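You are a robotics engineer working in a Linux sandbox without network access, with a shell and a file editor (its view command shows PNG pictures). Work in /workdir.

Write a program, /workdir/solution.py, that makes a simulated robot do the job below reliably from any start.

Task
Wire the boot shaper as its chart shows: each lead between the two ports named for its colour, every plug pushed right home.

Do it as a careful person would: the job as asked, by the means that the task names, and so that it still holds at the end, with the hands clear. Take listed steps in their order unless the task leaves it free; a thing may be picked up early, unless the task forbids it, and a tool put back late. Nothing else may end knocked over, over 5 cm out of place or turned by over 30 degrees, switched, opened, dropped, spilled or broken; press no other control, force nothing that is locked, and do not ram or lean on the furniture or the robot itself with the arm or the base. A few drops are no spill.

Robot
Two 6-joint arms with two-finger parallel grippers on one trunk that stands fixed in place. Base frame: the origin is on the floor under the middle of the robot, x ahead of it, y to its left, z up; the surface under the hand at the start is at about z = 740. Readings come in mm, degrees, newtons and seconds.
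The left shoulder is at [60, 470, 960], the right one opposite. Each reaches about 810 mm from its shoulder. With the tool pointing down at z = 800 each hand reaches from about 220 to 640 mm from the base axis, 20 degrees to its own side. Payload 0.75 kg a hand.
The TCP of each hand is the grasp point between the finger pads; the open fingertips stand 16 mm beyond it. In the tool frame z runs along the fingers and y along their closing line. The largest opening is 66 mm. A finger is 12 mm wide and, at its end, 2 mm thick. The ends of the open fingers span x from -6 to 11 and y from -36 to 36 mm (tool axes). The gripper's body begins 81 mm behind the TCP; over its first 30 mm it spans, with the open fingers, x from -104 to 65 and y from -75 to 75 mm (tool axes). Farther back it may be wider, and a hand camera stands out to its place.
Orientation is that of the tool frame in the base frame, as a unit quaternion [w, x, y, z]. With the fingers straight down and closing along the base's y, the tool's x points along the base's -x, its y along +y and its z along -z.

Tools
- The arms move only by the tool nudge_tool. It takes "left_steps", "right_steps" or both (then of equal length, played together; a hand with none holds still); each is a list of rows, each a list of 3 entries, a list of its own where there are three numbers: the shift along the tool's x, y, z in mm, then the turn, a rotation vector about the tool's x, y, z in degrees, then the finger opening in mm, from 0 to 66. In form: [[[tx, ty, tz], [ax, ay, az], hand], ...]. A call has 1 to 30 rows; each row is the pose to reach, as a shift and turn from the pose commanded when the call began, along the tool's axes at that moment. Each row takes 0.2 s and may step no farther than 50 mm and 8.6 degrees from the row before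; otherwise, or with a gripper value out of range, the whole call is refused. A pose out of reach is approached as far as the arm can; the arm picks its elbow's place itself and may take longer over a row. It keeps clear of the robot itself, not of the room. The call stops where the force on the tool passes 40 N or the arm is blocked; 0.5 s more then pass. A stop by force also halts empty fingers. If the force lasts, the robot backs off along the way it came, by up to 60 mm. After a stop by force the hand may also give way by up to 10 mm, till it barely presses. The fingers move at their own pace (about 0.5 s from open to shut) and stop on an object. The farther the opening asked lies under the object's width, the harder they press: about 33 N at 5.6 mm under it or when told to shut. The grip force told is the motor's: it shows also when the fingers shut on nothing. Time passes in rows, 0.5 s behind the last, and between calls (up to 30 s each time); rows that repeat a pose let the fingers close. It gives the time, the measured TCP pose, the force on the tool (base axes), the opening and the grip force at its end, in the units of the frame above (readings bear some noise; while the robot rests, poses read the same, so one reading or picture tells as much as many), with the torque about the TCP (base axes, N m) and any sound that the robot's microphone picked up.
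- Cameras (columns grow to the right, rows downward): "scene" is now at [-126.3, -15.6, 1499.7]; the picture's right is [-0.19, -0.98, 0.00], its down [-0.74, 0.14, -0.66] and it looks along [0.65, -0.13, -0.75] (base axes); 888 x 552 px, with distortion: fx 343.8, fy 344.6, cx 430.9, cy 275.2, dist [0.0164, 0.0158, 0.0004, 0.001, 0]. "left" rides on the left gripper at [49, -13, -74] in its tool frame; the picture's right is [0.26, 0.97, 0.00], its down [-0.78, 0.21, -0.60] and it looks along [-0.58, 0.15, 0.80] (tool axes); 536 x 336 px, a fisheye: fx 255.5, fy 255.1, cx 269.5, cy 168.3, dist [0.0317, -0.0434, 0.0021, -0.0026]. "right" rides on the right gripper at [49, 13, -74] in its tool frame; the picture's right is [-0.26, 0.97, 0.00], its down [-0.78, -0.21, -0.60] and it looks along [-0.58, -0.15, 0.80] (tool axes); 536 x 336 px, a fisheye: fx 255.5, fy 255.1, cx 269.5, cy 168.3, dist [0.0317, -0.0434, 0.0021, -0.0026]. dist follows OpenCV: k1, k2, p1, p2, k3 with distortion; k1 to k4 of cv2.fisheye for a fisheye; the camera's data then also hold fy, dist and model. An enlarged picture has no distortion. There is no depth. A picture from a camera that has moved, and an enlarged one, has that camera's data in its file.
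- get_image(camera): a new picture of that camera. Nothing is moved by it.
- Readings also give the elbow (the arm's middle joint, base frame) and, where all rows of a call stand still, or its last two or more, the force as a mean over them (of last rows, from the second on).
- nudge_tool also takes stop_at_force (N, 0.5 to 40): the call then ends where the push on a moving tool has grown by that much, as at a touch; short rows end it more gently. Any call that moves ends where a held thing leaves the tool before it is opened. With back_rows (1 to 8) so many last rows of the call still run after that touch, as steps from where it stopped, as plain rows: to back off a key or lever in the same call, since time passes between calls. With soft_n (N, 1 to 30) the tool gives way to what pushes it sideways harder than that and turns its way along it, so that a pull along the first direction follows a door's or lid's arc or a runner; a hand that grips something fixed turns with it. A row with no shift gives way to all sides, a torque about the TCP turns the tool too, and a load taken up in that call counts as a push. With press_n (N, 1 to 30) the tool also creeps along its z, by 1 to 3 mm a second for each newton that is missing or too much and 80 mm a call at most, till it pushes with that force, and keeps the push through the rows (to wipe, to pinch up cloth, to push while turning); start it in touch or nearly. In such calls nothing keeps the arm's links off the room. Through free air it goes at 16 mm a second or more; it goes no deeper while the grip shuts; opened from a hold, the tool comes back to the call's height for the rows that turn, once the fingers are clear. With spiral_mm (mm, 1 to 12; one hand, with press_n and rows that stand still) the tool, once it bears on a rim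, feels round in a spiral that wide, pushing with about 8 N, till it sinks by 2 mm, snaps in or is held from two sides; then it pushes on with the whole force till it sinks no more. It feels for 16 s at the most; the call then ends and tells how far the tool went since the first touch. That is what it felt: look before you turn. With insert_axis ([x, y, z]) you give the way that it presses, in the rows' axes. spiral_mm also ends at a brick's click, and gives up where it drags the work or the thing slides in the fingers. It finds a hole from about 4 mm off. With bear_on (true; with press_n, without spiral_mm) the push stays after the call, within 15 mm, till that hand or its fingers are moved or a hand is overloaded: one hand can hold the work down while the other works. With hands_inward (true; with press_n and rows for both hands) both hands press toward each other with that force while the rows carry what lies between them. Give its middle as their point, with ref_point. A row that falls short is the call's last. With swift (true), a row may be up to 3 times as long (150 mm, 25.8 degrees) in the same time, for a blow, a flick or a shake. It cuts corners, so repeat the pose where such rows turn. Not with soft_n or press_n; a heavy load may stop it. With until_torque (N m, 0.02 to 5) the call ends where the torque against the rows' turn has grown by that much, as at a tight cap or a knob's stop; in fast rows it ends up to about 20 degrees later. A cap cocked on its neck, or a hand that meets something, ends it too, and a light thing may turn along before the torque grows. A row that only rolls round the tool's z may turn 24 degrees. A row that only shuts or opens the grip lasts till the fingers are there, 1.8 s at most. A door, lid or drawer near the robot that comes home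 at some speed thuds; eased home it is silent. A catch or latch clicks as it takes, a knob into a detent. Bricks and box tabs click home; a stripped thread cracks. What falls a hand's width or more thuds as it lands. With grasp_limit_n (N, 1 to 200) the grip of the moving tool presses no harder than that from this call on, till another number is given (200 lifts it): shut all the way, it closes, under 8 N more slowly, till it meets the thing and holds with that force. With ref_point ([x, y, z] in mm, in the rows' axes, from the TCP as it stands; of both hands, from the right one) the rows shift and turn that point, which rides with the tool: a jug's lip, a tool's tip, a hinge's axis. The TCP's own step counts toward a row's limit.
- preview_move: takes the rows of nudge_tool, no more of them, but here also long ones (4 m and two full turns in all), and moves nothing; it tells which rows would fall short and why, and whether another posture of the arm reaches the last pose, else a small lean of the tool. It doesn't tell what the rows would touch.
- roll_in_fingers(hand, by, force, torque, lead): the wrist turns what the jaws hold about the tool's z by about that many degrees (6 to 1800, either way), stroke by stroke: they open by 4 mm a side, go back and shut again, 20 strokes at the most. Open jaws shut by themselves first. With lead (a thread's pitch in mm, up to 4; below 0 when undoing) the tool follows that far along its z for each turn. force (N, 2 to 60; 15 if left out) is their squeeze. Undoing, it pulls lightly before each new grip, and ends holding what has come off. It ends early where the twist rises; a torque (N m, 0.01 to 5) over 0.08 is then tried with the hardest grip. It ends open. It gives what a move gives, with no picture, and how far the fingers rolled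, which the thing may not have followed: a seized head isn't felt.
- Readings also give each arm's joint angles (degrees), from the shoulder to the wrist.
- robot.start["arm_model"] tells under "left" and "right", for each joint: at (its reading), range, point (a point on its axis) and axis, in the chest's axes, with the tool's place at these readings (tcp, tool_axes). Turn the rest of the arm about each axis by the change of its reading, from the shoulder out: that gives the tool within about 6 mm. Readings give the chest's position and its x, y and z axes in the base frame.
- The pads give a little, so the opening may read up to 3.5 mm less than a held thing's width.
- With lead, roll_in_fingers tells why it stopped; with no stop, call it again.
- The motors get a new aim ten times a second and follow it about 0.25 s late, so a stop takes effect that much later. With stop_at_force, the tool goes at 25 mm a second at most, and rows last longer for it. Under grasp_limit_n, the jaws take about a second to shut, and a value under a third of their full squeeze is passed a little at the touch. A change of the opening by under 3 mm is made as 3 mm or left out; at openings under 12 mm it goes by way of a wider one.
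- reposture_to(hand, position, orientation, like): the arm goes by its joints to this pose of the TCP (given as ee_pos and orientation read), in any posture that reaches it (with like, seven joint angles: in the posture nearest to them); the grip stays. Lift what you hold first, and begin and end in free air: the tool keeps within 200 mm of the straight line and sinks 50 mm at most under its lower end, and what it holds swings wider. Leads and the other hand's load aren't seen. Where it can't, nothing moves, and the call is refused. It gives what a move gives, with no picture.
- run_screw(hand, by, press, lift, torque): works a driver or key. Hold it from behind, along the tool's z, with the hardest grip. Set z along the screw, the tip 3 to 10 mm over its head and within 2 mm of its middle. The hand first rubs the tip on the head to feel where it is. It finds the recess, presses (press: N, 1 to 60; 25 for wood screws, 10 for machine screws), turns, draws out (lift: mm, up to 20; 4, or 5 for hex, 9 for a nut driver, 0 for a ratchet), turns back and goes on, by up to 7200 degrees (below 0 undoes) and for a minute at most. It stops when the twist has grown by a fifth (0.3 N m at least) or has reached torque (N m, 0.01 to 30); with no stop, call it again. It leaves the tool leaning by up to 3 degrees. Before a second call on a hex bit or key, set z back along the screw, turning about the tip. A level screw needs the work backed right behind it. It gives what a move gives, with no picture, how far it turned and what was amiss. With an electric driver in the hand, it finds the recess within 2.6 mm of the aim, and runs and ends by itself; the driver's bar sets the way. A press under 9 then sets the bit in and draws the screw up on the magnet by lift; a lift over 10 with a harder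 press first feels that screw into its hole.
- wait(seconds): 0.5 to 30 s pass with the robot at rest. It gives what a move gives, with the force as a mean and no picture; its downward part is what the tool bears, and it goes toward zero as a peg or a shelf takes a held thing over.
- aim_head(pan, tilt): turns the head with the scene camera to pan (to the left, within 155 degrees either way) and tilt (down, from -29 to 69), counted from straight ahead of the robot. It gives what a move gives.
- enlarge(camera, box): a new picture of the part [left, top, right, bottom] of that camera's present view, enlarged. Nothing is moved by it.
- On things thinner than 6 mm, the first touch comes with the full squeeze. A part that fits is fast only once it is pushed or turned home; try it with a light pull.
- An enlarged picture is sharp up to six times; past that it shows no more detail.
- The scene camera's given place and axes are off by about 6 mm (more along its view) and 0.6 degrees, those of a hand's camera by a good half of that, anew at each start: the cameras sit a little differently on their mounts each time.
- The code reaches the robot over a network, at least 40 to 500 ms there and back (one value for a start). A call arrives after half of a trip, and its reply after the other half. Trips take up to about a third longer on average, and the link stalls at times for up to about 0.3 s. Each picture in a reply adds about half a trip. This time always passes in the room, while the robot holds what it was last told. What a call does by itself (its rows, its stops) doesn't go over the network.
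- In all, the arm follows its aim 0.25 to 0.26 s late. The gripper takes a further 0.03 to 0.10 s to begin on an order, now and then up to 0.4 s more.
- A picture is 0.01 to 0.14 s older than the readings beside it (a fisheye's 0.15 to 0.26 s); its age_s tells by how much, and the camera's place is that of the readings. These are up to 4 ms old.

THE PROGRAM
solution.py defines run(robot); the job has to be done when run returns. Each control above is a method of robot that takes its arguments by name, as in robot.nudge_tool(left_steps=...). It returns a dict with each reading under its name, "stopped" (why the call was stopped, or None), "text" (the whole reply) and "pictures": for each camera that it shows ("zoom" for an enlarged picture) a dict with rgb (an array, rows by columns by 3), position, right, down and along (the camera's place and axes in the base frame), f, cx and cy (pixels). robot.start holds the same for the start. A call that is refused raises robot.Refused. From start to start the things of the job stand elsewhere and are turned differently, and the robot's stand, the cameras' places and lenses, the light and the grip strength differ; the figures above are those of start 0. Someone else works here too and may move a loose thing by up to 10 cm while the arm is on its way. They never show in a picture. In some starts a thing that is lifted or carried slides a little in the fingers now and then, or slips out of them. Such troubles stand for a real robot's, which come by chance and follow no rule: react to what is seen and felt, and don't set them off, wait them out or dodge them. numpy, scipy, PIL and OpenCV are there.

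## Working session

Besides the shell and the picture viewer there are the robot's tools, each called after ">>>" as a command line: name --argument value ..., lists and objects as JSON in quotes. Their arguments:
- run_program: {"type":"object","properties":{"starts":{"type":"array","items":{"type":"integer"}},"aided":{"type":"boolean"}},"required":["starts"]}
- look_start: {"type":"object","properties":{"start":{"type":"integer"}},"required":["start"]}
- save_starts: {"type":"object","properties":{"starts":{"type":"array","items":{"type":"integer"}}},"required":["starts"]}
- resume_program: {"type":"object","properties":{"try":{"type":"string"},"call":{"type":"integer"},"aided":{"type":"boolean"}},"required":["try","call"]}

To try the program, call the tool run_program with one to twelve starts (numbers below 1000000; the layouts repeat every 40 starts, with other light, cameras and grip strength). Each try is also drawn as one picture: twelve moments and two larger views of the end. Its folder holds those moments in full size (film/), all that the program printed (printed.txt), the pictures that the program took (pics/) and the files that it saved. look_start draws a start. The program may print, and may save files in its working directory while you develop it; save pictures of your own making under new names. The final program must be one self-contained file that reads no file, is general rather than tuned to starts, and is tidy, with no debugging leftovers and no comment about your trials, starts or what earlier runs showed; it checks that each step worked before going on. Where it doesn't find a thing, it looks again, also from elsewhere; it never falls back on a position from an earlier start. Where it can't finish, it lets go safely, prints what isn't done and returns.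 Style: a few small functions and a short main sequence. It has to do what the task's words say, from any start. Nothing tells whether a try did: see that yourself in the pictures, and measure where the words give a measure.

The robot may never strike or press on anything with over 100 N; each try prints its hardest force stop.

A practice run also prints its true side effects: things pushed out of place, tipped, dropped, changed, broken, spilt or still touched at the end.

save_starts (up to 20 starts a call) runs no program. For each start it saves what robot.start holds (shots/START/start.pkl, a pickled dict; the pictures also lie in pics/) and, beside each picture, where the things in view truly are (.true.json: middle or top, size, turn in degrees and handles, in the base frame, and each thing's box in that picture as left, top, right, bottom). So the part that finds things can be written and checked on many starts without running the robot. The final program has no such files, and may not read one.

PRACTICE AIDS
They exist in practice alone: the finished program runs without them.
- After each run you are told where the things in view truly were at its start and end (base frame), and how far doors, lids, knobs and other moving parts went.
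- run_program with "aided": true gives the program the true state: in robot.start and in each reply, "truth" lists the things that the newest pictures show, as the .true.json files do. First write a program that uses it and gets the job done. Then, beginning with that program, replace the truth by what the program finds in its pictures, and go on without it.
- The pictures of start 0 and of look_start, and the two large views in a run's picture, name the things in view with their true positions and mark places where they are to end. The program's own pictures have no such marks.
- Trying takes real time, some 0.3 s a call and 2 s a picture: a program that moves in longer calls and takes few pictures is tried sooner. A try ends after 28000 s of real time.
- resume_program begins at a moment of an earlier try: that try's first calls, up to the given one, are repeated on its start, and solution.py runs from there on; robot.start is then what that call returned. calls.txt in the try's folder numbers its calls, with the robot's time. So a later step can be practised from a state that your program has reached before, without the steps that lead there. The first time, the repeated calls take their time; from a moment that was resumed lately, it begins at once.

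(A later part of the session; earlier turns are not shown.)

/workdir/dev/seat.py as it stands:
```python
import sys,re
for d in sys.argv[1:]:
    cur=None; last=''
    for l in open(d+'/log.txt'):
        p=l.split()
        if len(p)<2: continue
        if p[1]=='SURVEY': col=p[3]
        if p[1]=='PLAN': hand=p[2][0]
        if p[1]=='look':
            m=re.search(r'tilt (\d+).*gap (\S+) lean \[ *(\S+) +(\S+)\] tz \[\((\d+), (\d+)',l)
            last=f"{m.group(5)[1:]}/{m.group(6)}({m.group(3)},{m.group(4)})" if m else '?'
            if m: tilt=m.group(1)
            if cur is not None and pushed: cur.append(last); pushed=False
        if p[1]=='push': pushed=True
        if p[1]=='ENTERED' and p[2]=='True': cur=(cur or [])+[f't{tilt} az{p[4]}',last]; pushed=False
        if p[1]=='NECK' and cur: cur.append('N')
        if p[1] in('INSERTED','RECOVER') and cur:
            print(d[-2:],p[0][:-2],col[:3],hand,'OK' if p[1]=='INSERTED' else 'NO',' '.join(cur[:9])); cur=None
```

>>> run_program --starts '[1,2,3,4,6,8,9,10,12,18,22,31]' --aided true

```text
start 1: the program ran to its end; ended at 1340 s after 582 calls; force stops 3, the hardest at 40 N; side effects: none; picture: runs/027_start1/film.png
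truly, at the start (base frame, mm): red lead middle [518.0, 400.0, 743.0]; red plug middle [427.0, 519.0, 747.0], turned -59.0 degrees; red plug middle [523.0, 239.0, 747.0], turned -79.0 degrees; green lead middle [410.0, -222.0, 744.0]; green plug middle [355.0, -84.0, 746.0], turned -4.0 degrees; green plug middle [374.0, -366.0, 746.0], turned -87.0 degrees; black lead middle [453.0, 285.0, 743.0]; black plug middle [362.0, 404.0, 746.0], turned 2.0 degrees; black plug middle [447.0, 137.0, 746.0], turned -147.0 degrees; yellow lead middle [361.0, -267.0, 743.0]; yellow plug middle [303.0, -131.0, 746.0], turned 41.0 degrees; yellow plug middle [331.0, -411.0, 746.0], turned 132.0 degrees; blue lead middle [509.0, -202.0, 751.0]; blue plug middle [510.0, -48.0, 747.0], turned -71.0 degrees; blue plug middle [507.0, -344.0, 747.0], turned -77.0 degrees
truly, at the end (base frame, mm): red lead middle [560.0, 250.0, 801.0]; red plug middle [582.0, 162.0, 789.0], turned 11.0 degrees; red plug middle [579.0, 340.0, 789.0], turned -174.0 degrees; green lead middle [568.0, 263.0, 785.0]; green plug middle [578.0, 284.0, 800.0], turned 9.0 degrees; green plug middle [605.0, 164.0, 796.0], turned 14.0 degrees; black lead middle [486.0, 66.0, 866.0]; black plug middle [582.0, 50.0, 797.0], turned -8.0 degrees; black plug middle [394.0, 50.0, 797.0], turned -85.0 degrees; yellow lead middle [592.0, -83.0, 829.0]; yellow plug middle [582.0, -6.0, 797.0], turned 21.0 degrees; yellow plug middle [579.0, -184.0, 797.0], turned 179.0 degrees; blue lead middle [579.0, -152.0, 866.0]; blue plug middle [582.0, -62.0, 789.0], turned 16.0 degrees; blue plug middle [579.0, -240.0, 789.0], turned -180.0 degrees; spares box lid flap middle [472.0, -627.0, 741.0], turned to 0.0 degrees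 (shut 90.0, open 0.0)
truly, parts that move: spares box lid flap turns from 90 (shut) to 0 (open) degrees: 0 at the start, 0 to 0 on the way, 0 at the end

start 2: the program ran to its end; ended at 467 s after 259 calls; force stops 8, the hardest at 40 N; side effects: black lead is still touched; picture: runs/027_start2/film.png
truly, at the start (base frame, mm): red lead middle [508.0, 321.0, 750.0]; red plug middle [548.0, 467.0, 747.0], turned -122.0 degrees; red plug middle [456.0, 186.0, 747.0], turned -132.0 degrees; green lead middle [509.0, -181.0, 761.0]; green plug middle [471.0, -38.0, 746.0], turned 119.0 degrees; green plug middle [476.0, -318.0, 746.0], turned -93.0 degrees; black lead middle [382.0, 298.0, 743.0]; black plug middle [346.0, 442.0, 746.0], turned -21.0 degrees; black plug middle [318.0, 163.0, 746.0], turned -170.0 degrees; yellow lead middle [392.0, -279.0, 743.0]; yellow plug middle [339.0, -141.0, 746.0], turned -12.0 degrees; yellow plug middle [351.0, -421.0, 746.0], turned -168.0 degrees; blue lead middle [490.0, -168.0, 744.0]; blue plug middle [527.0, -19.0, 747.0], turned -161.0 degrees; blue plug middle [537.0, -315.0, 747.0], turned 2.0 degrees
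truly, at the end (base frame, mm): red lead middle [586.0, 246.0, 867.0]; red plug middle [579.0, 340.0, 789.0], turned 8.0 degrees; red plug middle [582.0, 162.0, 789.0], turned 177.0 degrees; green lead middle [498.0, 99.0, 753.0]; green plug middle [504.0, 257.0, 746.0], turned 143.0 degrees; green plug middle [467.0, -50.0, 746.0], turned -55.0 degrees; black lead middle [471.0, 60.0, 886.0]; black plug middle [580.0, 50.0, 797.0], turned -12.0 degrees; black plug middle [395.0, 50.0, 797.0], turned 99.0 degrees; yellow lead middle [615.0, -89.0, 864.0]; yellow plug middle [582.0, -6.0, 797.0], turned 30.0 degrees; yellow plug middle [579.0, -184.0, 797.0], turned -177.0 degrees; blue lead middle [475.0, 11.0, 744.0]; blue plug middle [537.0, 137.0, 747.0], turned -140.0 degrees; blue plug middle [520.0, -126.0, 747.0], turned 118.0 degrees; spares box lid flap middle [472.0, -627.0, 741.0], turned to 0.0 degrees (shut 90.0, open 0.0)
truly, parts that move: spares box lid flap turns from 90 (shut) to 0 (open) degrees: 0 at the start, 0 to 0 on the way, 0 at the end

start 3: the program ran to its end; ended at 704 s after 366 calls; force stops 0; side effects: none; picture: runs/027_start3/film.png
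truly, at the start (base frame, mm): red lead middle [454.0, 159.0, 744.0]; red plug middle [398.0, 298.0, 747.0], turned -42.0 degrees; red plug middle [417.0, 3.0, 747.0], turned -117.0 degrees; green lead middle [417.0, -275.0, 743.0]; green plug middle [420.0, -127.0, 746.0], turned -31.0 degrees; green plug middle [326.0, -391.0, 746.0], turned 71.0 degrees; black lead middle [442.0, 260.0, 743.0]; black plug middle [391.0, 400.0, 746.0], turned -13.0 degrees; black plug middle [392.0, 120.0, 746.0], turned -167.0 degrees; yellow lead middle [318.0, -319.0, 743.0]; yellow plug middle [237.0, -204.0, 746.0], turned 12.0 degrees; yellow plug middle [323.0, -470.0, 746.0], turned -179.0 degrees; blue lead middle [407.0, -341.0, 745.0]; blue plug middle [462.0, -198.0, 747.0], turned -158.0 degrees; blue plug middle [433.0, -493.0, 747.0], turned -23.0 degrees
truly, at the end (base frame, mm): red lead middle [579.0, 201.0, 831.0]; red plug middle [529.0, 290.0, 789.0], turned -76.0 degrees; red plug middle [532.0, 112.0, 789.0], turned 178.0 degrees; green lead middle [516.0, 125.0, 814.0]; green plug middle [529.0, 234.0, 797.0], turned -174.0 degrees; green plug middle [532.0, 56.0, 797.0], turned -148.0 degrees; black lead middle [464.0, 32.0, 825.0]; black plug middle [532.0, 0.0, 797.0], turned -19.0 degrees; black plug middle [344.0, 0.0, 797.0], turned -83.0 degrees; yellow lead middle [555.0, -132.0, 872.0]; yellow plug middle [532.0, -56.0, 797.0], turned 7.0 degrees; yellow plug middle [528.0, -234.0, 800.0], turned -166.0 degrees; blue lead middle [534.0, -209.0, 817.0]; blue plug middle [529.0, -290.0, 789.0], turned 0.0 degrees; blue plug middle [532.0, -112.0, 789.0], turned -179.0 degrees; pressure stud middle [267.0, 681.0, 758.0], turned -90.0 degrees
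truly, parts that move: spares box lid flap turns from 90 (shut) to 0 (open) degrees: 0 at the start, 0 to 0 on the way, 0 at the end

start 4: the program ran to its end; ended at 1208 s after 620 calls; force stops 2, the hardest at 40 N; side effects: none; picture: runs/027_start4/film.png
truly, at the start (base frame, mm): red lead middle [493.0, 268.0, 743.0]; red plug middle [416.0, 393.0, 747.0], turned -32.0 degrees; red plug middle [505.0, 111.0, 747.0], turned -100.0 degrees; green lead middle [402.0, -261.0, 744.0]; green plug middle [368.0, -117.0, 746.0], turned -173.0 degrees; green plug middle [343.0, -396.0, 746.0], turned -165.0 degrees; black lead middle [363.0, 196.0, 743.0]; black plug middle [340.0, 343.0, 746.0], turned -26.0 degrees; black plug middle [287.0, 68.0, 746.0], turned -176.0 degrees; yellow lead middle [358.0, -346.0, 743.0]; yellow plug middle [316.0, -205.0, 746.0], turned -12.0 degrees; yellow plug middle [307.0, -485.0, 746.0], turned -177.0 degrees; blue lead middle [521.0, -176.0, 743.0]; blue plug middle [493.0, -21.0, 747.0], turned -76.0 degrees; blue plug middle [530.0, -314.0, 747.0], turned -103.0 degrees
truly, at the end (base frame, mm): red lead middle [593.0, 221.0, 825.0]; red plug middle [582.0, 112.0, 789.0], turned 179.0 degrees; red plug middle [579.0, 290.0, 789.0], turned 178.0 degrees; green lead middle [567.0, 122.0, 818.0]; green plug middle [582.0, 56.0, 797.0], turned -11.0 degrees; green plug middle [579.0, 234.0, 797.0], turned -176.0 degrees; black lead middle [494.0, -2.0, 884.0]; black plug middle [581.0, 0.0, 797.0], turned -29.0 degrees; black plug middle [394.0, 0.0, 797.0], turned 96.0 degrees; yellow lead middle [619.0, -140.0, 860.0]; yellow plug middle [582.0, -56.0, 797.0], turned 24.0 degrees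; yellow plug middle [579.0, -234.0, 797.0], turned 175.0 degrees; blue lead middle [609.0, -196.0, 851.0]; blue plug middle [582.0, -112.0, 789.0], turned 3.0 degrees; blue plug middle [579.0, -290.0, 789.0], turned 177.0 degrees; pressure stud middle [317.0, 681.0, 758.0], turned -90.0 degrees
truly, parts that move: spares box lid flap turns from 90 (shut) to 0 (open) degrees: 0 at the start, 0 to 0 on the way, 0 at the end

start 6: the program ran to its end; ended at 1158 s after 586 calls; force stops 1, the hardest at 40 N; side effects: none; picture: runs/027_start6/film.png
truly, at the start (base frame, mm): red lead middle [510.0, 397.0, 743.0]; red plug middle [475.0, 541.0, 747.0], turned -38.0 degrees; red plug middle [455.0, 246.0, 747.0], turned -93.0 degrees; green lead middle [499.0, -184.0, 749.0]; green plug middle [460.0, -39.0, 746.0], turned -95.0 degrees; green plug middle [461.0, -318.0, 746.0], turned -49.0 degrees; black lead middle [334.0, 339.0, 743.0]; black plug middle [295.0, 483.0, 746.0], turned -20.0 degrees; black plug middle [272.0, 204.0, 746.0], turned -169.0 degrees; yellow lead middle [383.0, -86.0, 743.0]; yellow plug middle [457.0, 40.0, 746.0], turned 163.0 degrees; yellow plug middle [391.0, -232.0, 746.0], turned -8.0 degrees; blue lead middle [474.0, -269.0, 747.0]; blue plug middle [455.0, -125.0, 747.0], turned -131.0 degrees; blue plug middle [572.0, -397.0, 747.0], turned 47.0 degrees
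truly, at the end (base frame, mm): red lead middle [590.0, 251.0, 873.0]; red plug middle [582.0, 162.0, 789.0], turned -2.0 degrees; red plug middle [579.0, 340.0, 789.0], turned -173.0 degrees; green lead middle [556.0, 180.0, 829.0]; green plug middle [582.0, 106.0, 797.0], turned -1.0 degrees; green plug middle [579.0, 284.0, 797.0], turned -170.0 degrees; black lead middle [503.0, 53.0, 873.0]; black plug middle [394.0, 50.0, 797.0], turned -89.0 degrees; black plug middle [582.0, 50.0, 797.0], turned -17.0 degrees; yellow lead middle [582.0, -83.0, 825.0]; yellow plug middle [582.0, -6.0, 797.0], turned 27.0 degrees; yellow plug middle [579.0, -184.0, 797.0], turned 180.0 degrees; blue lead middle [600.0, -145.0, 819.0]; blue plug middle [582.0, -62.0, 789.0], turned 15.0 degrees; blue plug middle [579.0, -240.0, 789.0], turned 178.0 degrees; spares box lid flap middle [472.0, -627.0, 741.0], turned to 0.0 degrees (shut 90.0, open 0.0)
truly, parts that move: spares box lid flap turns from 90 (shut) to 0 (open) degrees: 0 at the start, 0 to 0 on the way, 0 at the end

start 8: the program ran to its end; ended at 828 s after 408 calls; force stops 0; side effects: none; picture: runs/027_start8/film.png
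truly, at the start (base frame, mm): red lead middle [402.0, 312.0, 746.0]; red plug middle [410.0, 464.0, 747.0], turned -126.0 degrees; red plug middle [486.0, 178.0, 747.0], turned 51.0 degrees; green lead middle [456.0, -246.0, 746.0]; green plug middle [375.0, -126.0, 746.0], turned 64.0 degrees; green plug middle [451.0, -395.0, 746.0], turned -149.0 degrees; black lead middle [406.0, 498.0, 743.0]; black plug middle [326.0, 624.0, 746.0], turned 0.0 degrees; black plug middle [388.0, 351.0, 746.0], turned 152.0 degrees; yellow lead middle [328.0, -204.0, 743.0]; yellow plug middle [268.0, -70.0, 746.0], turned -9.0 degrees; yellow plug middle [295.0, -348.0, 746.0], turned -165.0 degrees; blue lead middle [484.0, -221.0, 751.0]; blue plug middle [447.0, -102.0, 747.0], turned 153.0 degrees; blue plug middle [531.0, -386.0, 747.0], turned 4.0 degrees
truly, at the end (base frame, mm): red lead middle [535.0, 291.0, 817.0]; red plug middle [529.0, 390.0, 789.0], turned 24.0 degrees; red plug middle [532.0, 212.0, 789.0], turned 174.0 degrees; green lead middle [474.0, -110.0, 785.0]; green plug middle [460.0, -39.0, 747.0], turned -71.0 degrees; green plug middle [366.0, -92.0, 749.0], turned 97.0 degrees; black lead middle [408.0, 493.0, 743.0]; black plug middle [326.0, 624.0, 746.0], turned -6.0 degrees; black plug middle [408.0, 337.0, 746.0], turned 56.0 degrees; yellow lead middle [568.0, -40.0, 861.0]; yellow plug middle [532.0, 44.0, 797.0], turned 24.0 degrees; yellow plug middle [529.0, -134.0, 797.0], turned 173.0 degrees; blue lead middle [534.0, -111.0, 834.0]; blue plug middle [529.0, -190.0, 789.0], turned -4.0 degrees; blue plug middle [532.0, -12.0, 789.0], turned 102.0 degrees; spares box lid flap middle [422.0, -577.0, 741.0], turned to 0.0 degrees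 (shut 90.0, open 0.0)
truly, parts that move: spares box lid flap turns from 90 (shut) to 0 (open) degrees: 0 at the start, 0 to 0 on the way, 0 at the end

start 9: the program ran to its end; ended at 994 s after 497 calls; force stops 3, the hardest at 53 N; side effects: black lead is still touched; picture: runs/027_start9/film.png
truly, at the start (base frame, mm): red lead middle [442.0, 223.0, 743.0]; red plug middle [396.0, 365.0, 747.0], turned -60.0 degrees; red plug middle [445.0, 73.0, 747.0], turned -56.0 degrees; green lead middle [445.0, -289.0, 743.0]; green plug middle [399.0, -148.0, 746.0], turned -22.0 degrees; green plug middle [401.0, -429.0, 746.0], turned -164.0 degrees; black lead middle [312.0, 175.0, 743.0]; black plug middle [288.0, 322.0, 746.0], turned -26.0 degrees; black plug middle [237.0, 47.0, 746.0], turned -175.0 degrees; yellow lead middle [281.0, -204.0, 743.0]; yellow plug middle [242.0, -62.0, 746.0], turned -15.0 degrees; yellow plug middle [227.0, -341.0, 746.0], turned -177.0 degrees; blue lead middle [390.0, -312.0, 743.0]; blue plug middle [341.0, -165.0, 747.0], turned -56.0 degrees; blue plug middle [347.0, -461.0, 747.0], turned -123.0 degrees
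truly, at the end (base frame, mm): red lead middle [570.0, 155.0, 852.0]; red plug middle [529.0, 240.0, 789.0], turned 5.0 degrees; red plug middle [532.0, 62.0, 789.0], turned 175.0 degrees; green lead middle [514.0, 76.0, 814.0]; green plug middle [529.0, 184.0, 797.0], turned -173.0 degrees; green plug middle [532.0, 6.0, 797.0], turned -162.0 degrees; black lead middle [405.0, -77.0, 872.0]; black plug middle [344.0, -51.0, 797.0], turned -81.0 degrees; black plug middle [530.0, -51.0, 798.0], turned 5.0 degrees; yellow lead middle [559.0, -191.0, 873.0]; yellow plug middle [532.0, -106.0, 797.0], turned 0.0 degrees; yellow plug middle [529.0, -284.0, 797.0], turned 165.0 degrees; blue lead middle [552.0, -263.0, 874.0]; blue plug middle [529.0, -340.0, 789.0], turned 157.0 degrees; blue plug middle [532.0, -162.0, 789.0], turned -179.0 degrees; pressure stud middle [267.0, 631.0, 758.0], turned -90.0 degrees
truly, parts that move: spares box lid flap turns from 90 (shut) to 0 (open) degrees: 0 at the start, 0 to 0 on the way, 0 at the end

start 10: the program ran to its end; ended at 844 s after 467 calls; force stops 1, the hardest at 41 N; side effects: none; picture: runs/027_start10/film.png
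truly, at the start (base frame, mm): red lead middle [496.0, 444.0, 743.0]; red plug middle [479.0, 598.0, 747.0], turned -80.0 degrees; red plug middle [490.0, 303.0, 747.0], turned -53.0 degrees; green lead middle [405.0, -141.0, 743.0]; green plug middle [369.0, 3.0, 746.0], turned -18.0 degrees; green plug middle [348.0, -277.0, 746.0], turned -177.0 degrees; black lead middle [351.0, 440.0, 743.0]; black plug middle [295.0, 579.0, 746.0], turned -13.0 degrees; black plug middle [305.0, 299.0, 746.0], turned -163.0 degrees; yellow lead middle [330.0, -83.0, 743.0]; yellow plug middle [295.0, 61.0, 746.0], turned -19.0 degrees; yellow plug middle [273.0, -218.0, 746.0], turned -175.0 degrees; blue lead middle [506.0, -99.0, 747.0]; blue plug middle [456.0, 41.0, 747.0], turned 146.0 degrees; blue plug middle [522.0, -247.0, 747.0], turned -53.0 degrees
truly, at the end (base frame, mm): red lead middle [594.0, 364.0, 819.0]; red plug middle [582.0, 262.0, 789.0], turned -89.0 degrees; red plug middle [579.0, 440.0, 789.0], turned 157.0 degrees; green lead middle [544.0, 280.0, 858.0]; green plug middle [582.0, 206.0, 797.0], turned -4.0 degrees; green plug middle [579.0, 384.0, 797.0], turned 104.0 degrees; black lead middle [505.0, 162.0, 868.0]; black plug middle [394.0, 150.0, 797.0], turned -85.0 degrees; black plug middle [582.0, 150.0, 797.0], turned -5.0 degrees; yellow lead middle [579.0, 26.0, 851.0]; yellow plug middle [582.0, 94.0, 797.0], turned -11.0 degrees; yellow plug middle [579.0, -84.0, 797.0], turned -175.0 degrees; blue lead middle [573.0, -40.0, 861.0]; blue plug middle [582.0, 38.0, 789.0], turned -16.0 degrees; blue plug middle [579.0, -140.0, 789.0], turned -177.0 degrees; spares box left lid wing middle [344.0, -627.0, 741.0], turned to 0.0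 degrees (shut 90.0, open 0.0)
truly, parts that move: spares box left lid wing turns from 90 (shut) to 0 (open) degrees: 0 at the start, 0 to 0 on the way, 0 at the end; spares box lid flap turns from 90 (shut) to 0 (open) degrees: 0 at the start, 0 to 0 on the way, 0 at the end

start 12: the program ran to its end; ended at 1260 s after 600 calls; force stops 8, the hardest at 47 N; side effects: none; picture: runs/027_start12/film.png
truly, at the start (base frame, mm): red lead middle [406.0, 380.0, 748.0]; red plug middle [440.0, 531.0, 747.0], turned -111.0 degrees; red plug middle [355.0, 248.0, 747.0], turned -107.0 degrees; green lead middle [399.0, -111.0, 744.0]; green plug middle [429.0, 43.0, 746.0], turned 98.0 degrees; green plug middle [313.0, -212.0, 746.0], turned 39.0 degrees; black lead middle [270.0, 370.0, 743.0]; black plug middle [239.0, 516.0, 746.0], turned -23.0 degrees; black plug middle [201.0, 239.0, 746.0], turned -173.0 degrees; yellow lead middle [258.0, -152.0, 743.0]; yellow plug middle [206.0, -14.0, 746.0], turned -9.0 degrees; yellow plug middle [216.0, -293.0, 746.0], turned -172.0 degrees; blue lead middle [409.0, -201.0, 743.0]; blue plug middle [423.0, -64.0, 747.0], turned -106.0 degrees; blue plug middle [387.0, -358.0, 747.0], turned -120.0 degrees
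truly, at the end (base frame, mm): red lead middle [500.0, 298.0, 863.0]; red plug middle [479.0, 390.0, 789.0], turned 21.0 degrees; red plug middle [482.0, 212.0, 789.0], turned 177.0 degrees; green lead middle [472.0, 236.0, 834.0]; green plug middle [482.0, 156.0, 797.0], turned 178.0 degrees; green plug middle [479.0, 334.0, 797.0], turned 29.0 degrees; black lead middle [429.0, 181.0, 786.0]; black plug middle [482.0, 100.0, 798.0], turned 5.0 degrees; black plug middle [296.0, 167.0, 750.0], turned -92.0 degrees; yellow lead middle [521.0, -39.0, 850.0]; yellow plug middle [482.0, 44.0, 797.0], turned 28.0 degrees; yellow plug middle [479.0, -134.0, 797.0], turned -180.0 degrees; blue lead middle [502.0, -97.0, 841.0]; blue plug middle [482.0, -12.0, 793.0], turned 10.0 degrees; blue plug middle [479.0, -190.0, 789.0], turned -178.0 degrees; spares box lid flap middle [372.0, -577.0, 741.0], turned to 0.0 degrees (shut 90.0, open 0.0)
truly, parts that move: spares box lid flap turns from 90 (shut) to 0 (open) degrees: 0 at the start, 0 to 0 on the way, 0 at the end; spares box left lid wing turns from 90 (shut) to 0 (open) degrees: 0 at the start, 0 to 0 on the way, 0 at the end; spares box lid turns from 90 (shut) to 0 (open) degrees: 0 at the start, 0 to 0 on the way, 0 at the end

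start 18: the program ran to its end; ended at 810 s after 435 calls; force stops 1, the hardest at 40 N; side effects: none; picture: runs/027_start18/film.png
truly, at the start (base frame, mm): red lead middle [476.0, 376.0, 756.0]; red plug middle [472.0, 542.0, 747.0], turned 147.0 degrees; red plug middle [469.0, 246.0, 747.0], turned 158.0 degrees; green lead middle [340.0, -225.0, 743.0]; green plug middle [304.0, -81.0, 746.0], turned 57.0 degrees; green plug middle [282.0, -360.0, 746.0], turned -178.0 degrees; black lead middle [413.0, 392.0, 743.0]; black plug middle [402.0, 540.0, 746.0], turned -31.0 degrees; black plug middle [327.0, 270.0, 746.0], turned 180.0 degrees; yellow lead middle [297.0, -153.0, 746.0]; yellow plug middle [258.0, -9.0, 746.0], turned 91.0 degrees; yellow plug middle [247.0, -289.0, 746.0], turned -103.0 degrees; blue lead middle [460.0, -244.0, 749.0]; blue plug middle [400.0, -117.0, 747.0], turned 40.0 degrees; blue plug middle [478.0, -403.0, 747.0], turned 132.0 degrees
truly, at the end (base frame, mm): red lead middle [513.0, 255.0, 817.0]; red plug middle [532.0, 162.0, 789.0], turned -2.0 degrees; red plug middle [529.0, 340.0, 789.0], turned -175.0 degrees; green lead middle [513.0, 172.0, 848.0]; green plug middle [532.0, 106.0, 797.0], turned -1.0 degrees; green plug middle [529.0, 284.0, 800.0], turned -168.0 degrees; black lead middle [453.0, 71.0, 860.0]; black plug middle [344.0, 50.0, 797.0], turned -81.0 degrees; black plug middle [532.0, 50.0, 797.0], turned -9.0 degrees; yellow lead middle [525.0, -121.0, 818.0]; yellow plug middle [529.0, -184.0, 797.0], turned -4.0 degrees; yellow plug middle [532.0, -6.0, 797.0], turned -160.0 degrees; blue lead middle [554.0, -138.0, 866.0]; blue plug middle [532.0, -62.0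, 789.0], turned -1.0 degrees; blue plug middle [529.0, -240.0, 789.0], turned -177.0 degrees; spares box lid flap middle [422.0, -627.0, 741.0], turned to 0.0 degrees (shut 90.0, open 0.0)
truly, parts that move: spares box lid flap turns from 90 (shut) to 0 (open) degrees: 0 at the start, 0 to 0 on the way, 0 at the end

start 22: the program ran to its end; ended at 1156 s after 632 calls; force stops 4, the hardest at 40 N; side effects: none; picture: runs/027_start22/film.png
truly, at the start (base frame, mm): red lead middle [463.0, 193.0, 743.0]; red plug middle [399.0, 336.0, 747.0], turned -58.0 degrees; red plug middle [425.0, 41.0, 747.0], turned -117.0 degrees; green lead middle [433.0, -361.0, 743.0]; green plug middle [483.0, -224.0, 746.0], turned 151.0 degrees; green plug middle [468.0, -504.0, 746.0], turned 11.0 degrees; black lead middle [327.0, 158.0, 743.0]; black plug middle [274.0, 298.0, 746.0], turned -14.0 degrees; black plug middle [279.0, 18.0, 746.0], turned -164.0 degrees; yellow lead middle [461.0, -220.0, 743.0]; yellow plug middle [461.0, -72.0, 746.0], turned -30.0 degrees; yellow plug middle [372.0, -337.0, 746.0], turned 167.0 degrees; blue lead middle [485.0, -295.0, 748.0]; blue plug middle [525.0, -146.0, 747.0], turned -139.0 degrees; blue plug middle [529.0, -442.0, 747.0], turned -15.0 degrees
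truly, at the end (base frame, mm): red lead middle [620.0, 140.0, 855.0]; red plug middle [582.0, 62.0, 789.0], turned 166.0 degrees; red plug middle [579.0, 240.0, 789.0], turned 176.0 degrees; green lead middle [598.0, 91.0, 864.0]; green plug middle [579.0, 184.0, 797.0], turned 0.0 degrees; green plug middle [582.0, 6.0, 797.0], turned -157.0 degrees; black lead middle [487.0, -57.0, 814.0]; black plug middle [582.0, -50.0, 797.0], turned 16.0 degrees; black plug middle [394.0, -50.0, 797.0], turned 88.0 degrees; yellow lead middle [622.0, -197.0, 862.0]; yellow plug middle [582.0, -106.0, 797.0], turned -2.0 degrees; yellow plug middle [579.0, -284.0, 797.0], turned 174.0 degrees; blue lead middle [579.0, -242.0, 820.0]; blue plug middle [582.0, -162.0, 789.0], turned 3.0 degrees; blue plug middle [579.0, -340.0, 789.0], turned 173.0 degrees; pressure stud middle [317.0, 631.0, 758.0], turned -90.0 degrees
truly, parts that move: spares box lid flap turns from 90 (shut) to 0 (open) degrees: 0 at the start, 0 to 0 on the way, 0 at the end

start 31: the program ran to its end; ended at 775 s after 430 calls; force stops 0; side effects: none; picture: runs/027_start31/film.png
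truly, at the start (base frame, mm): red lead middle [470.0, 303.0, 743.0]; red plug middle [408.0, 439.0, 747.0], turned -68.0 degrees; red plug middle [440.0, 144.0, 747.0], turned -93.0 degrees; green lead middle [426.0, -226.0, 743.0]; green plug middle [402.0, -80.0, 746.0], turned -20.0 degrees; green plug middle [358.0, -357.0, 746.0], turned 176.0 degrees; black lead middle [336.0, 296.0, 743.0]; black plug middle [245.0, 414.0, 746.0], turned 2.0 degrees; black plug middle [331.0, 147.0, 746.0], turned -147.0 degrees; yellow lead middle [307.0, -283.0, 743.0]; yellow plug middle [268.0, -140.0, 746.0], turned -18.0 degrees; yellow plug middle [253.0, -420.0, 746.0], turned -174.0 degrees; blue lead middle [476.0, -320.0, 783.0]; blue plug middle [480.0, -173.0, 747.0], turned 28.0 degrees; blue plug middle [512.0, -467.0, 747.0], turned 161.0 degrees
truly, at the end (base frame, mm): red lead middle [548.0, 149.0, 869.0]; red plug middle [532.0, 62.0, 789.0], turned -3.0 degrees; red plug middle [529.0, 240.0, 789.0], turned 176.0 degrees; green lead middle [517.0, 75.0, 815.0]; green plug middle [529.0, 184.0, 797.0], turned 178.0 degrees; green plug middle [532.0, 6.0, 797.0], turned -158.0 degrees; black lead middle [438.0, -47.0, 811.0]; black plug middle [344.0, -50.0, 797.0], turned -88.0 degrees; black plug middle [532.0, -50.0, 797.0], turned -81.0 degrees; yellow lead middle [515.0, -223.0, 829.0]; yellow plug middle [529.0, -284.0, 797.0], turned -6.0 degrees; yellow plug middle [532.0, -106.0, 797.0], turned 174.0 degrees; blue lead middle [540.0, -240.0, 819.0]; blue plug middle [532.0, -162.0, 789.0], turned 89.0 degrees; blue plug middle [529.0, -340.0, 789.0], turned 164.0 degrees; pressure stud middle [267.0, 631.0, 758.0], turned -90.0 degrees
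truly, parts that move: spares box lid flap turns from 90 (shut) to 0 (open) degrees: 0 at the start, 0 to 0 on the way, 0 at the end
```

```bash
cd /workdir; python dev/sum.py runs/027_* | grep == | cut -c1-200; python dev/seat.py runs/027_* | grep -vE " (89|97)/[0-9]\S*$" | cut -c1-130 | head -5; grep -h INSERTED runs/027_*/log.txt | grep -E "79[1-5]\]t[0-9]( |$)|(799|80[0-9])\]t[0-9]( |$)" | cut -c1-120
```

```text
== runs/027_start1 9/10 D14 D12 D14 P11 D12 Daa! D23 P! P! R D!* P12 ?! ?! D11 P11 ?! ?! ?! ?! ?! | 1338.9 CAPPED1338.9 END real 2139
== runs/027_start10 10/10 D14 P14 D11 Paa! D13 D21 P11a D11 R D11 D11 P11* | 844.3 END real 1598
== runs/027_start12 10/10 D12 P13 T D11 P11 T* D11* P11 Paa! D12 D115nn P!* T Daa! P11 P11 | 1259.9 END real 2401
== runs/027_start18 10/10 D13 P12 D12 Paa! D19* D11 D31 P11 D12 D11 P11a | 810.4 END real 1557
== runs/027_start2 6/10 D15 P11 D11 P22 R D11 D11!* | 467.0 CAPPED467.0 END real 897
== runs/027_start22 10/10 D110 P14 P14 P14 D11 R P11 D11 D123nn* D11 P! D! P! D! P! D11 | 1156.1 END real 2120
== runs/027_start3 10/10 D12 D12 D12 D13 D14 P11 D11 P11 D11 P11 | 704.1 END real 1280
== runs/027_start31 10/10 D14 D12 T! T! R D13 D12 D12 P11 P11 P11 D21 P11 | 775.1 END real 1512
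== runs/027_start4 10/10 D13 P11 D12 R! P! R Paa! P110 R D11 D11 P11 R Paa! P11 D11 P112n* | 1208.3 END real 2149
== runs/027_start6 10/10 D12 D12 D12 P22 D11 P! P! P22 R D21 P11 T T D15* T Paa! D21 | 1158.2 END real 2013
== runs/027_start8 6/10 P16 P15 D21 P11 R T! T! D! T! T! D! T! D13 D12 P! | 827.9 CAPPED827.9 END real 1442
== runs/027_start9 10/10 D12 Daa! P12 D12 P12 P11* D11 D11 P! R P11 P11* R D11a* | 994.0 END real 1724
t1 89 red l OK t52 az5 09/1(-3,0) 99/1(-3,0) 95/1(-3,0) 91/1(-3,0)
t1 162 red l OK t45 az5 09/1(-3,0) 94/1(-4,0)
t1 244 blu r OK t52 az0 09/2(-4,0) 99/1(-5,0) 99/1(-5,0) 92/1(-5,0)
t1 333 blu r OK t48 az15 09/1(-2,0)
t1 407 yel r OK t60 az0 04/1(1,-1) 02/1(1,-1)
  89.0 INSERTED LEFT FORM HEAT True true [483, 490, 747]t90 [579, 340, 791]t1
 162.1 INSERTED HEAT L True true [582, 162, 794]t1 [579, 340, 789]t0
 244.6 INSERTED RIGHT FORM HEAT True true [518, -46, 748]t81 [579, -240, 792]t1
 333.8 INSERTED HEAT R True true [582, -62, 809]t1 [579, -240, 789]t0
 407.4 INSERTED RIGHT FORM PROBE True true [361, -138, 750]t70 [579, -185, 802]t1
 563.2 INSERTED PROBE R True true [581, -6, 799]t2 [579, -184, 797]t1
 870.0 INSERTED LEFT FORM PROBE True true [579, 284, 799]t0 [605, 162, 795]t100
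1028.6 INSERTED START True true [583, 50, 803]t2 [498, 131, 746]t90
1119.3 INSERTED START SWITCH OUT True true [582, 50, 797]t0 [394, 49, 803]t2
  79.2 INSERTED LEFT FORM HEAT True true [523, 598, 747]t90 [579, 440, 792]t1
 168.5 INSERTED HEAT L True true [582, 262, 793]t1 [579, 440, 789]t0
 229.9 INSERTED RIGHT FORM HEAT True true [467, 44, 747]t90 [580, -141, 809]t1
 373.0 INSERTED HEAT R True true [582, 38, 794]t1 [579, -140, 789]t0
 437.2 INSERTED RIGHT FORM PROBE True true [366, 20, 750]t71 [579, -85, 799]t1
 532.0 INSERTED PROBE R True true [582, 94, 803]t0 [579, -84, 797]t1
 595.6 INSERTED PROBE L True true [583, 206, 803]t2 [525, 56, 752]t65
 703.2 INSERTED LEFT FORM PROBE True true [582, 206, 797]t0 [580, 384, 803]t3
 765.8 INSERTED START SWITCH OUT True true [394, 150, 803]t1 [298, 248, 746]t90
 834.4 INSERTED START True true [395, 150, 797]t2 [582, 150, 803]t1
 170.8 INSERTED HEAT L True true [479, 390, 789]t0 [482, 212, 794]t1
 284.1 INSERTED RIGHT FORM PROBE True true [479, -134, 803]t0
 368.3 INSERTED PROBE R True true [482, 44, 803]t1 [479, -134, 797]t0
 489.9 INSERTED START True true [482, 100, 803]t1
 571.2 INSERTED START SWITCH OUT True true [482, 100, 797]t1 [294, 99, 803]t1
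 729.6 INSERTED RIGHT FORM HEAT True true [346, -76, 749]t84 [479, -190, 795]t1
 895.1 INSERTED HEAT R True true [482, -12, 792]t1 [479, -190, 789]t0
1167.7 INSERTED PROBE L True true [483, 156, 803]t2 [379, 10, 746]t90
1250.1 INSERTED LEFT FORM PROBE True true [482, 156, 797]t0 [479, 334, 804]t1
  73.6 INSERTED LEFT FORM HEAT True true [488, 539, 748]t81 [529, 340, 793]t1
 153.5 INSERTED HEAT L True true [532, 162, 794]t1 [529, 340, 789]t0
 223.0 INSERTED RIGHT FORM HEAT True true [415, -110, 747]t90 [529, -240, 795]t1
 382.6 INSERTED HEAT R True true [533, -62, 800]t2 [529, -240, 789]t0
 442.4 INSERTED RIGHT FORM PROBE True true [529, -184, 803]t1 [343, -274, 746]t90
 511.0 INSERTED PROBE R True true [529, -184, 797]t0 [532, -6, 801]t0
 588.2 INSERTED PROBE L True true [533, 106, 803]t2 [406, -27, 748]t80
 652.1 INSERTED LEFT FORM PROBE True true [532, 106, 797]t1 [529, 284, 800]t1
 712.9 INSERTED START SWITCH OUT True true [344, 50, 804]t0 [306, 215, 746]t90
 801.0 INSERTED START True true [345, 50, 797]t2 [532, 50, 804]t1
 144.3 INSERTED HEAT L True true [579, 340, 789]t0 [583, 162, 809]t1
 201.8 INSERTED RIGHT FORM PROBE True true [444, -120, 748]t81 [579, -184, 803]t1
 281.1 INSERTED PROBE R True true [582, -6, 801]t1 [579, -184, 797]t0
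 391.6 INSERTED START SWITCH OUT True true [451, 227, 746]t90 [394, 50, 804]t1
 452.4 INSERTED START True true [582, 50, 803]t1 [394, 50, 797]t0
 100.5 INSERTED LEFT FORM HEAT True true [426, 371, 747]t90 [579, 240, 792]t1
 185.7 INSERTED HEAT L True true [582, 62, 793]t1 [579, 240, 789]t0
 273.1 INSERTED RIGHT FORM HEAT True true [521, -145, 747]t90 [579, -340, 795]t1
 360.6 INSERTED HEAT R True true [582, -162, 791]t1 [579, -340, 789]t0
 419.0 INSERTED PROBE L True true [528, -133, 746]t90 [582, 6, 803]t1
 555.0 INSERTED LEFT FORM PROBE True true [580, 184, 803]t1 [582, 6, 797]t0
 610.3 INSERTED RIGHT FORM PROBE True true [497, -138, 748]t86 [579, -284, 803]t1
 779.3 INSERTED PROBE R True true [582, -106, 802]t0 [579, -284, 797]t0
 837.1 INSERTED START SWITCH OUT True true [417, 118, 746]t90 [394, -50, 804]t0
1148.7 INSERTED START True true [582, -50, 803]t1 [394, -50, 797]t0
  69.0 INSERTED HEAT L True true [421, 281, 750]t77 [532, 112, 791]t1
 132.2 INSERTED LEFT FORM HEAT True true [529, 290, 794]t1 [532, 112, 789]t0
 197.0 INSERTED RIGHT FORM HEAT True true [529, -290, 795]t1 [433, -526, 747]t90
 264.8 INSERTED HEAT R True true [529, -290, 789]t0 [532, -112, 795]t1
 337.2 INSERTED RIGHT FORM PROBE True true [363, -187, 746]t90 [530, -234, 799]t2
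 411.6 INSERTED PROBE R True true [532, -56, 804]t0 [528, -234, 800]t2
 472.7 INSERTED PROBE L True true [425, -61, 749]t90 [532, 56, 803]t2
 551.5 INSERTED LEFT FORM PROBE True true [529, 234, 803]t1 [532, 56, 797]t0
 612.2 INSERTED START True true [532, 0, 804]t1 [411, 84, 746]t90
 693.8 INSERTED START SWITCH OUT True true [532, 0, 797]t0 [344, 0, 804]t0
  71.4 INSERTED LEFT FORM HEAT True true [458, 406, 747]t90 [529, 240, 791]t1
 132.9 INSERTED HEAT L True true [532, 62, 792]t1 [529, 240, 789]t0
 292.5 INSERTED RIGHT FORM HEAT True true [312, -269, 748]t88 [529, -340, 793]t1
 350.9 INSERTED HEAT R True true [532, -162, 794]t1 [529, -340, 789]t0
 410.5 INSERTED RIGHT FORM PROBE True true [528, -284, 801]t2 [410, -392, 747]t88
 485.9 INSERTED PROBE R True true [529, -284, 797]t0 [532, -106, 803]t1
 555.9 INSERTED PROBE L True true [412, -103, 747]t90 [533, 6, 803]t2
 625.4 INSERTED LEFT FORM PROBE True true [529, 184, 803]t1 [532, 6, 797]t1
 686.7 INSERTED START SWITCH OUT True true [344, -50, 804]t0 [298, 36, 749]t73
 765.1 INSERTED START True true [344, -50, 797]t1 [533, -50, 803]t2
 162.7 INSERTED HEAT L True true [582, 112, 804]t1 [579, 290, 789]t0
 538.0 INSERTED RIGHT FORM HEAT True true [582, -112, 789]t0 [579, -290, 793]t1
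 653.0 INSERTED RIGHT FORM PROBE True true [388, -183, 750]t70 [579, -234, 803]t1
 712.2 INSERTED PROBE R True true [583, -56, 804]t1 [579, -234, 797]t1
 788.8 INSERTED PROBE L True true [582, 56, 803]t1 [476, -69, 750]t70
 995.4 INSERTED LEFT FORM PROBE True true [582, 56, 797]t0 [580, 234, 803]t2
1060.4 INSERTED START SWITCH OUT True true [429, 174, 746]t90 [394, 0, 803]t1
1198.2 INSERTED START True true [581, 0, 803]t2 [394, 0, 797]t0
  74.8 INSERTED LEFT FORM HEAT True true [507, 522, 747]t90 [579, 340, 791]t1
 143.7 INSERTED HEAT L True true [582, 162, 794]t1 [579, 340, 789]t0
 214.1 INSERTED RIGHT FORM HEAT True true [452, -111, 747]t90 [579, -240, 794]t1
 313.3 INSERTED HEAT R True true [582, -62, 794]t1 [579, -240, 789]t0
 381.2 INSERTED RIGHT FORM PROBE True true [473, 36, 746]t90 [579, -184, 803]t0
 539.5 INSERTED PROBE R True true [581, -6, 799]t2 [579, -184, 797]t0
 664.8 INSERTED PROBE L True true [583, 106, 803]t1 [483, -29, 749]t74
 756.9 INSERTED LEFT FORM PROBE True true [582, 106, 797]t0 [580, 284, 803]t2
 924.1 INSERTED START SWITCH OUT True true [394, 49, 801]t4 [304, 183, 746]t90
1148.8 INSERTED START True true [394, 50, 797]t0 [583, 50, 802]t3
 217.1 INSERTED HEAT L True true [529, 390, 789]t0 [532, 212, 791]t1
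 296.6 INSERTED RIGHT FORM PROBE True true [377, -89, 747]t86 [529, -134, 803]t1
 382.8 INSERTED PROBE R True true [533, 44, 803]t2 [529, -134, 797]t0
 790.7 INSERTED HEAT R True true [529, -190, 789]t0 [532, -12, 793]t1
 226.4 INSERTED HEAT L True true [529, 240, 789]t0 [532, 62, 791]t1
 297.3 INSERTED HEAT R True true [374, -119, 747]t90 [532, -162, 793]t1
 382.2 INSERTED RIGHT FORM HEAT True true [529, -340, 794]t1 [532, -162, 789]t0
 461.0 INSERTED RIGHT FORM PROBE True true [352, -165, 749]t78 [529, -284, 804]t0
 520.5 INSERTED PROBE R True true [532, -106, 803]t0 [529, -284, 797]t0
 587.7 INSERTED PROBE L True true [406, -103, 746]t90 [533, 6, 803]t2
 781.1 INSERTED LEFT FORM PROBE True true [529, 184, 803]t1 [532, 6, 797]t1
 857.8 INSERTED START SWITCH OUT True true [344, -50, 803]t0 [260, 46, 746]t90
 990.8 INSERTED START True true [344, -50, 797]t1 [532, -50, 803]t1
```

```bash
cd /workdir && ls && wc -l src/* && cat build.sh && ls runs | tail -30
```

```text
build.sh
dev
mk.sh
mont.py
pics
runs
shots
solution.py
src
start0
stats.py
tmp
   99 src/10_geometry.py
  159 src/20_fit.py
  163 src/30_seeing.py
  187 src/40_arm.py
  186 src/50_cell.py
  254 src/60_plan.py
  252 src/70_act.py
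   94 src/90_main.py
 1394 total
#!/bin/bash
# ./build.sh        -> clean solution.py ;  ./build.sh log [extra files] -> with dev logging
cd /workdir
if [ "$1" = log ]; then shift; cat src/*.py dev/log.py "$@" > solution.py; else cat src/*.py > solution.py; fi
python -c "import ast;ast.parse(open('solution.py').read())" && wc -l solution.py
023_start18
023_start22
023_start31
023_start36
023_start5
023_start7
024_start0
024_start31
025_start0
025_start12
025_start18
025_start22
025_start31
025_start36
025_start5
025_start9
026_start12
026_start31
027_start1
027_start10
027_start12
027_start18
027_start2
027_start22
027_start3
027_start31
027_start4
027_start6
027_start8
027_start9
```

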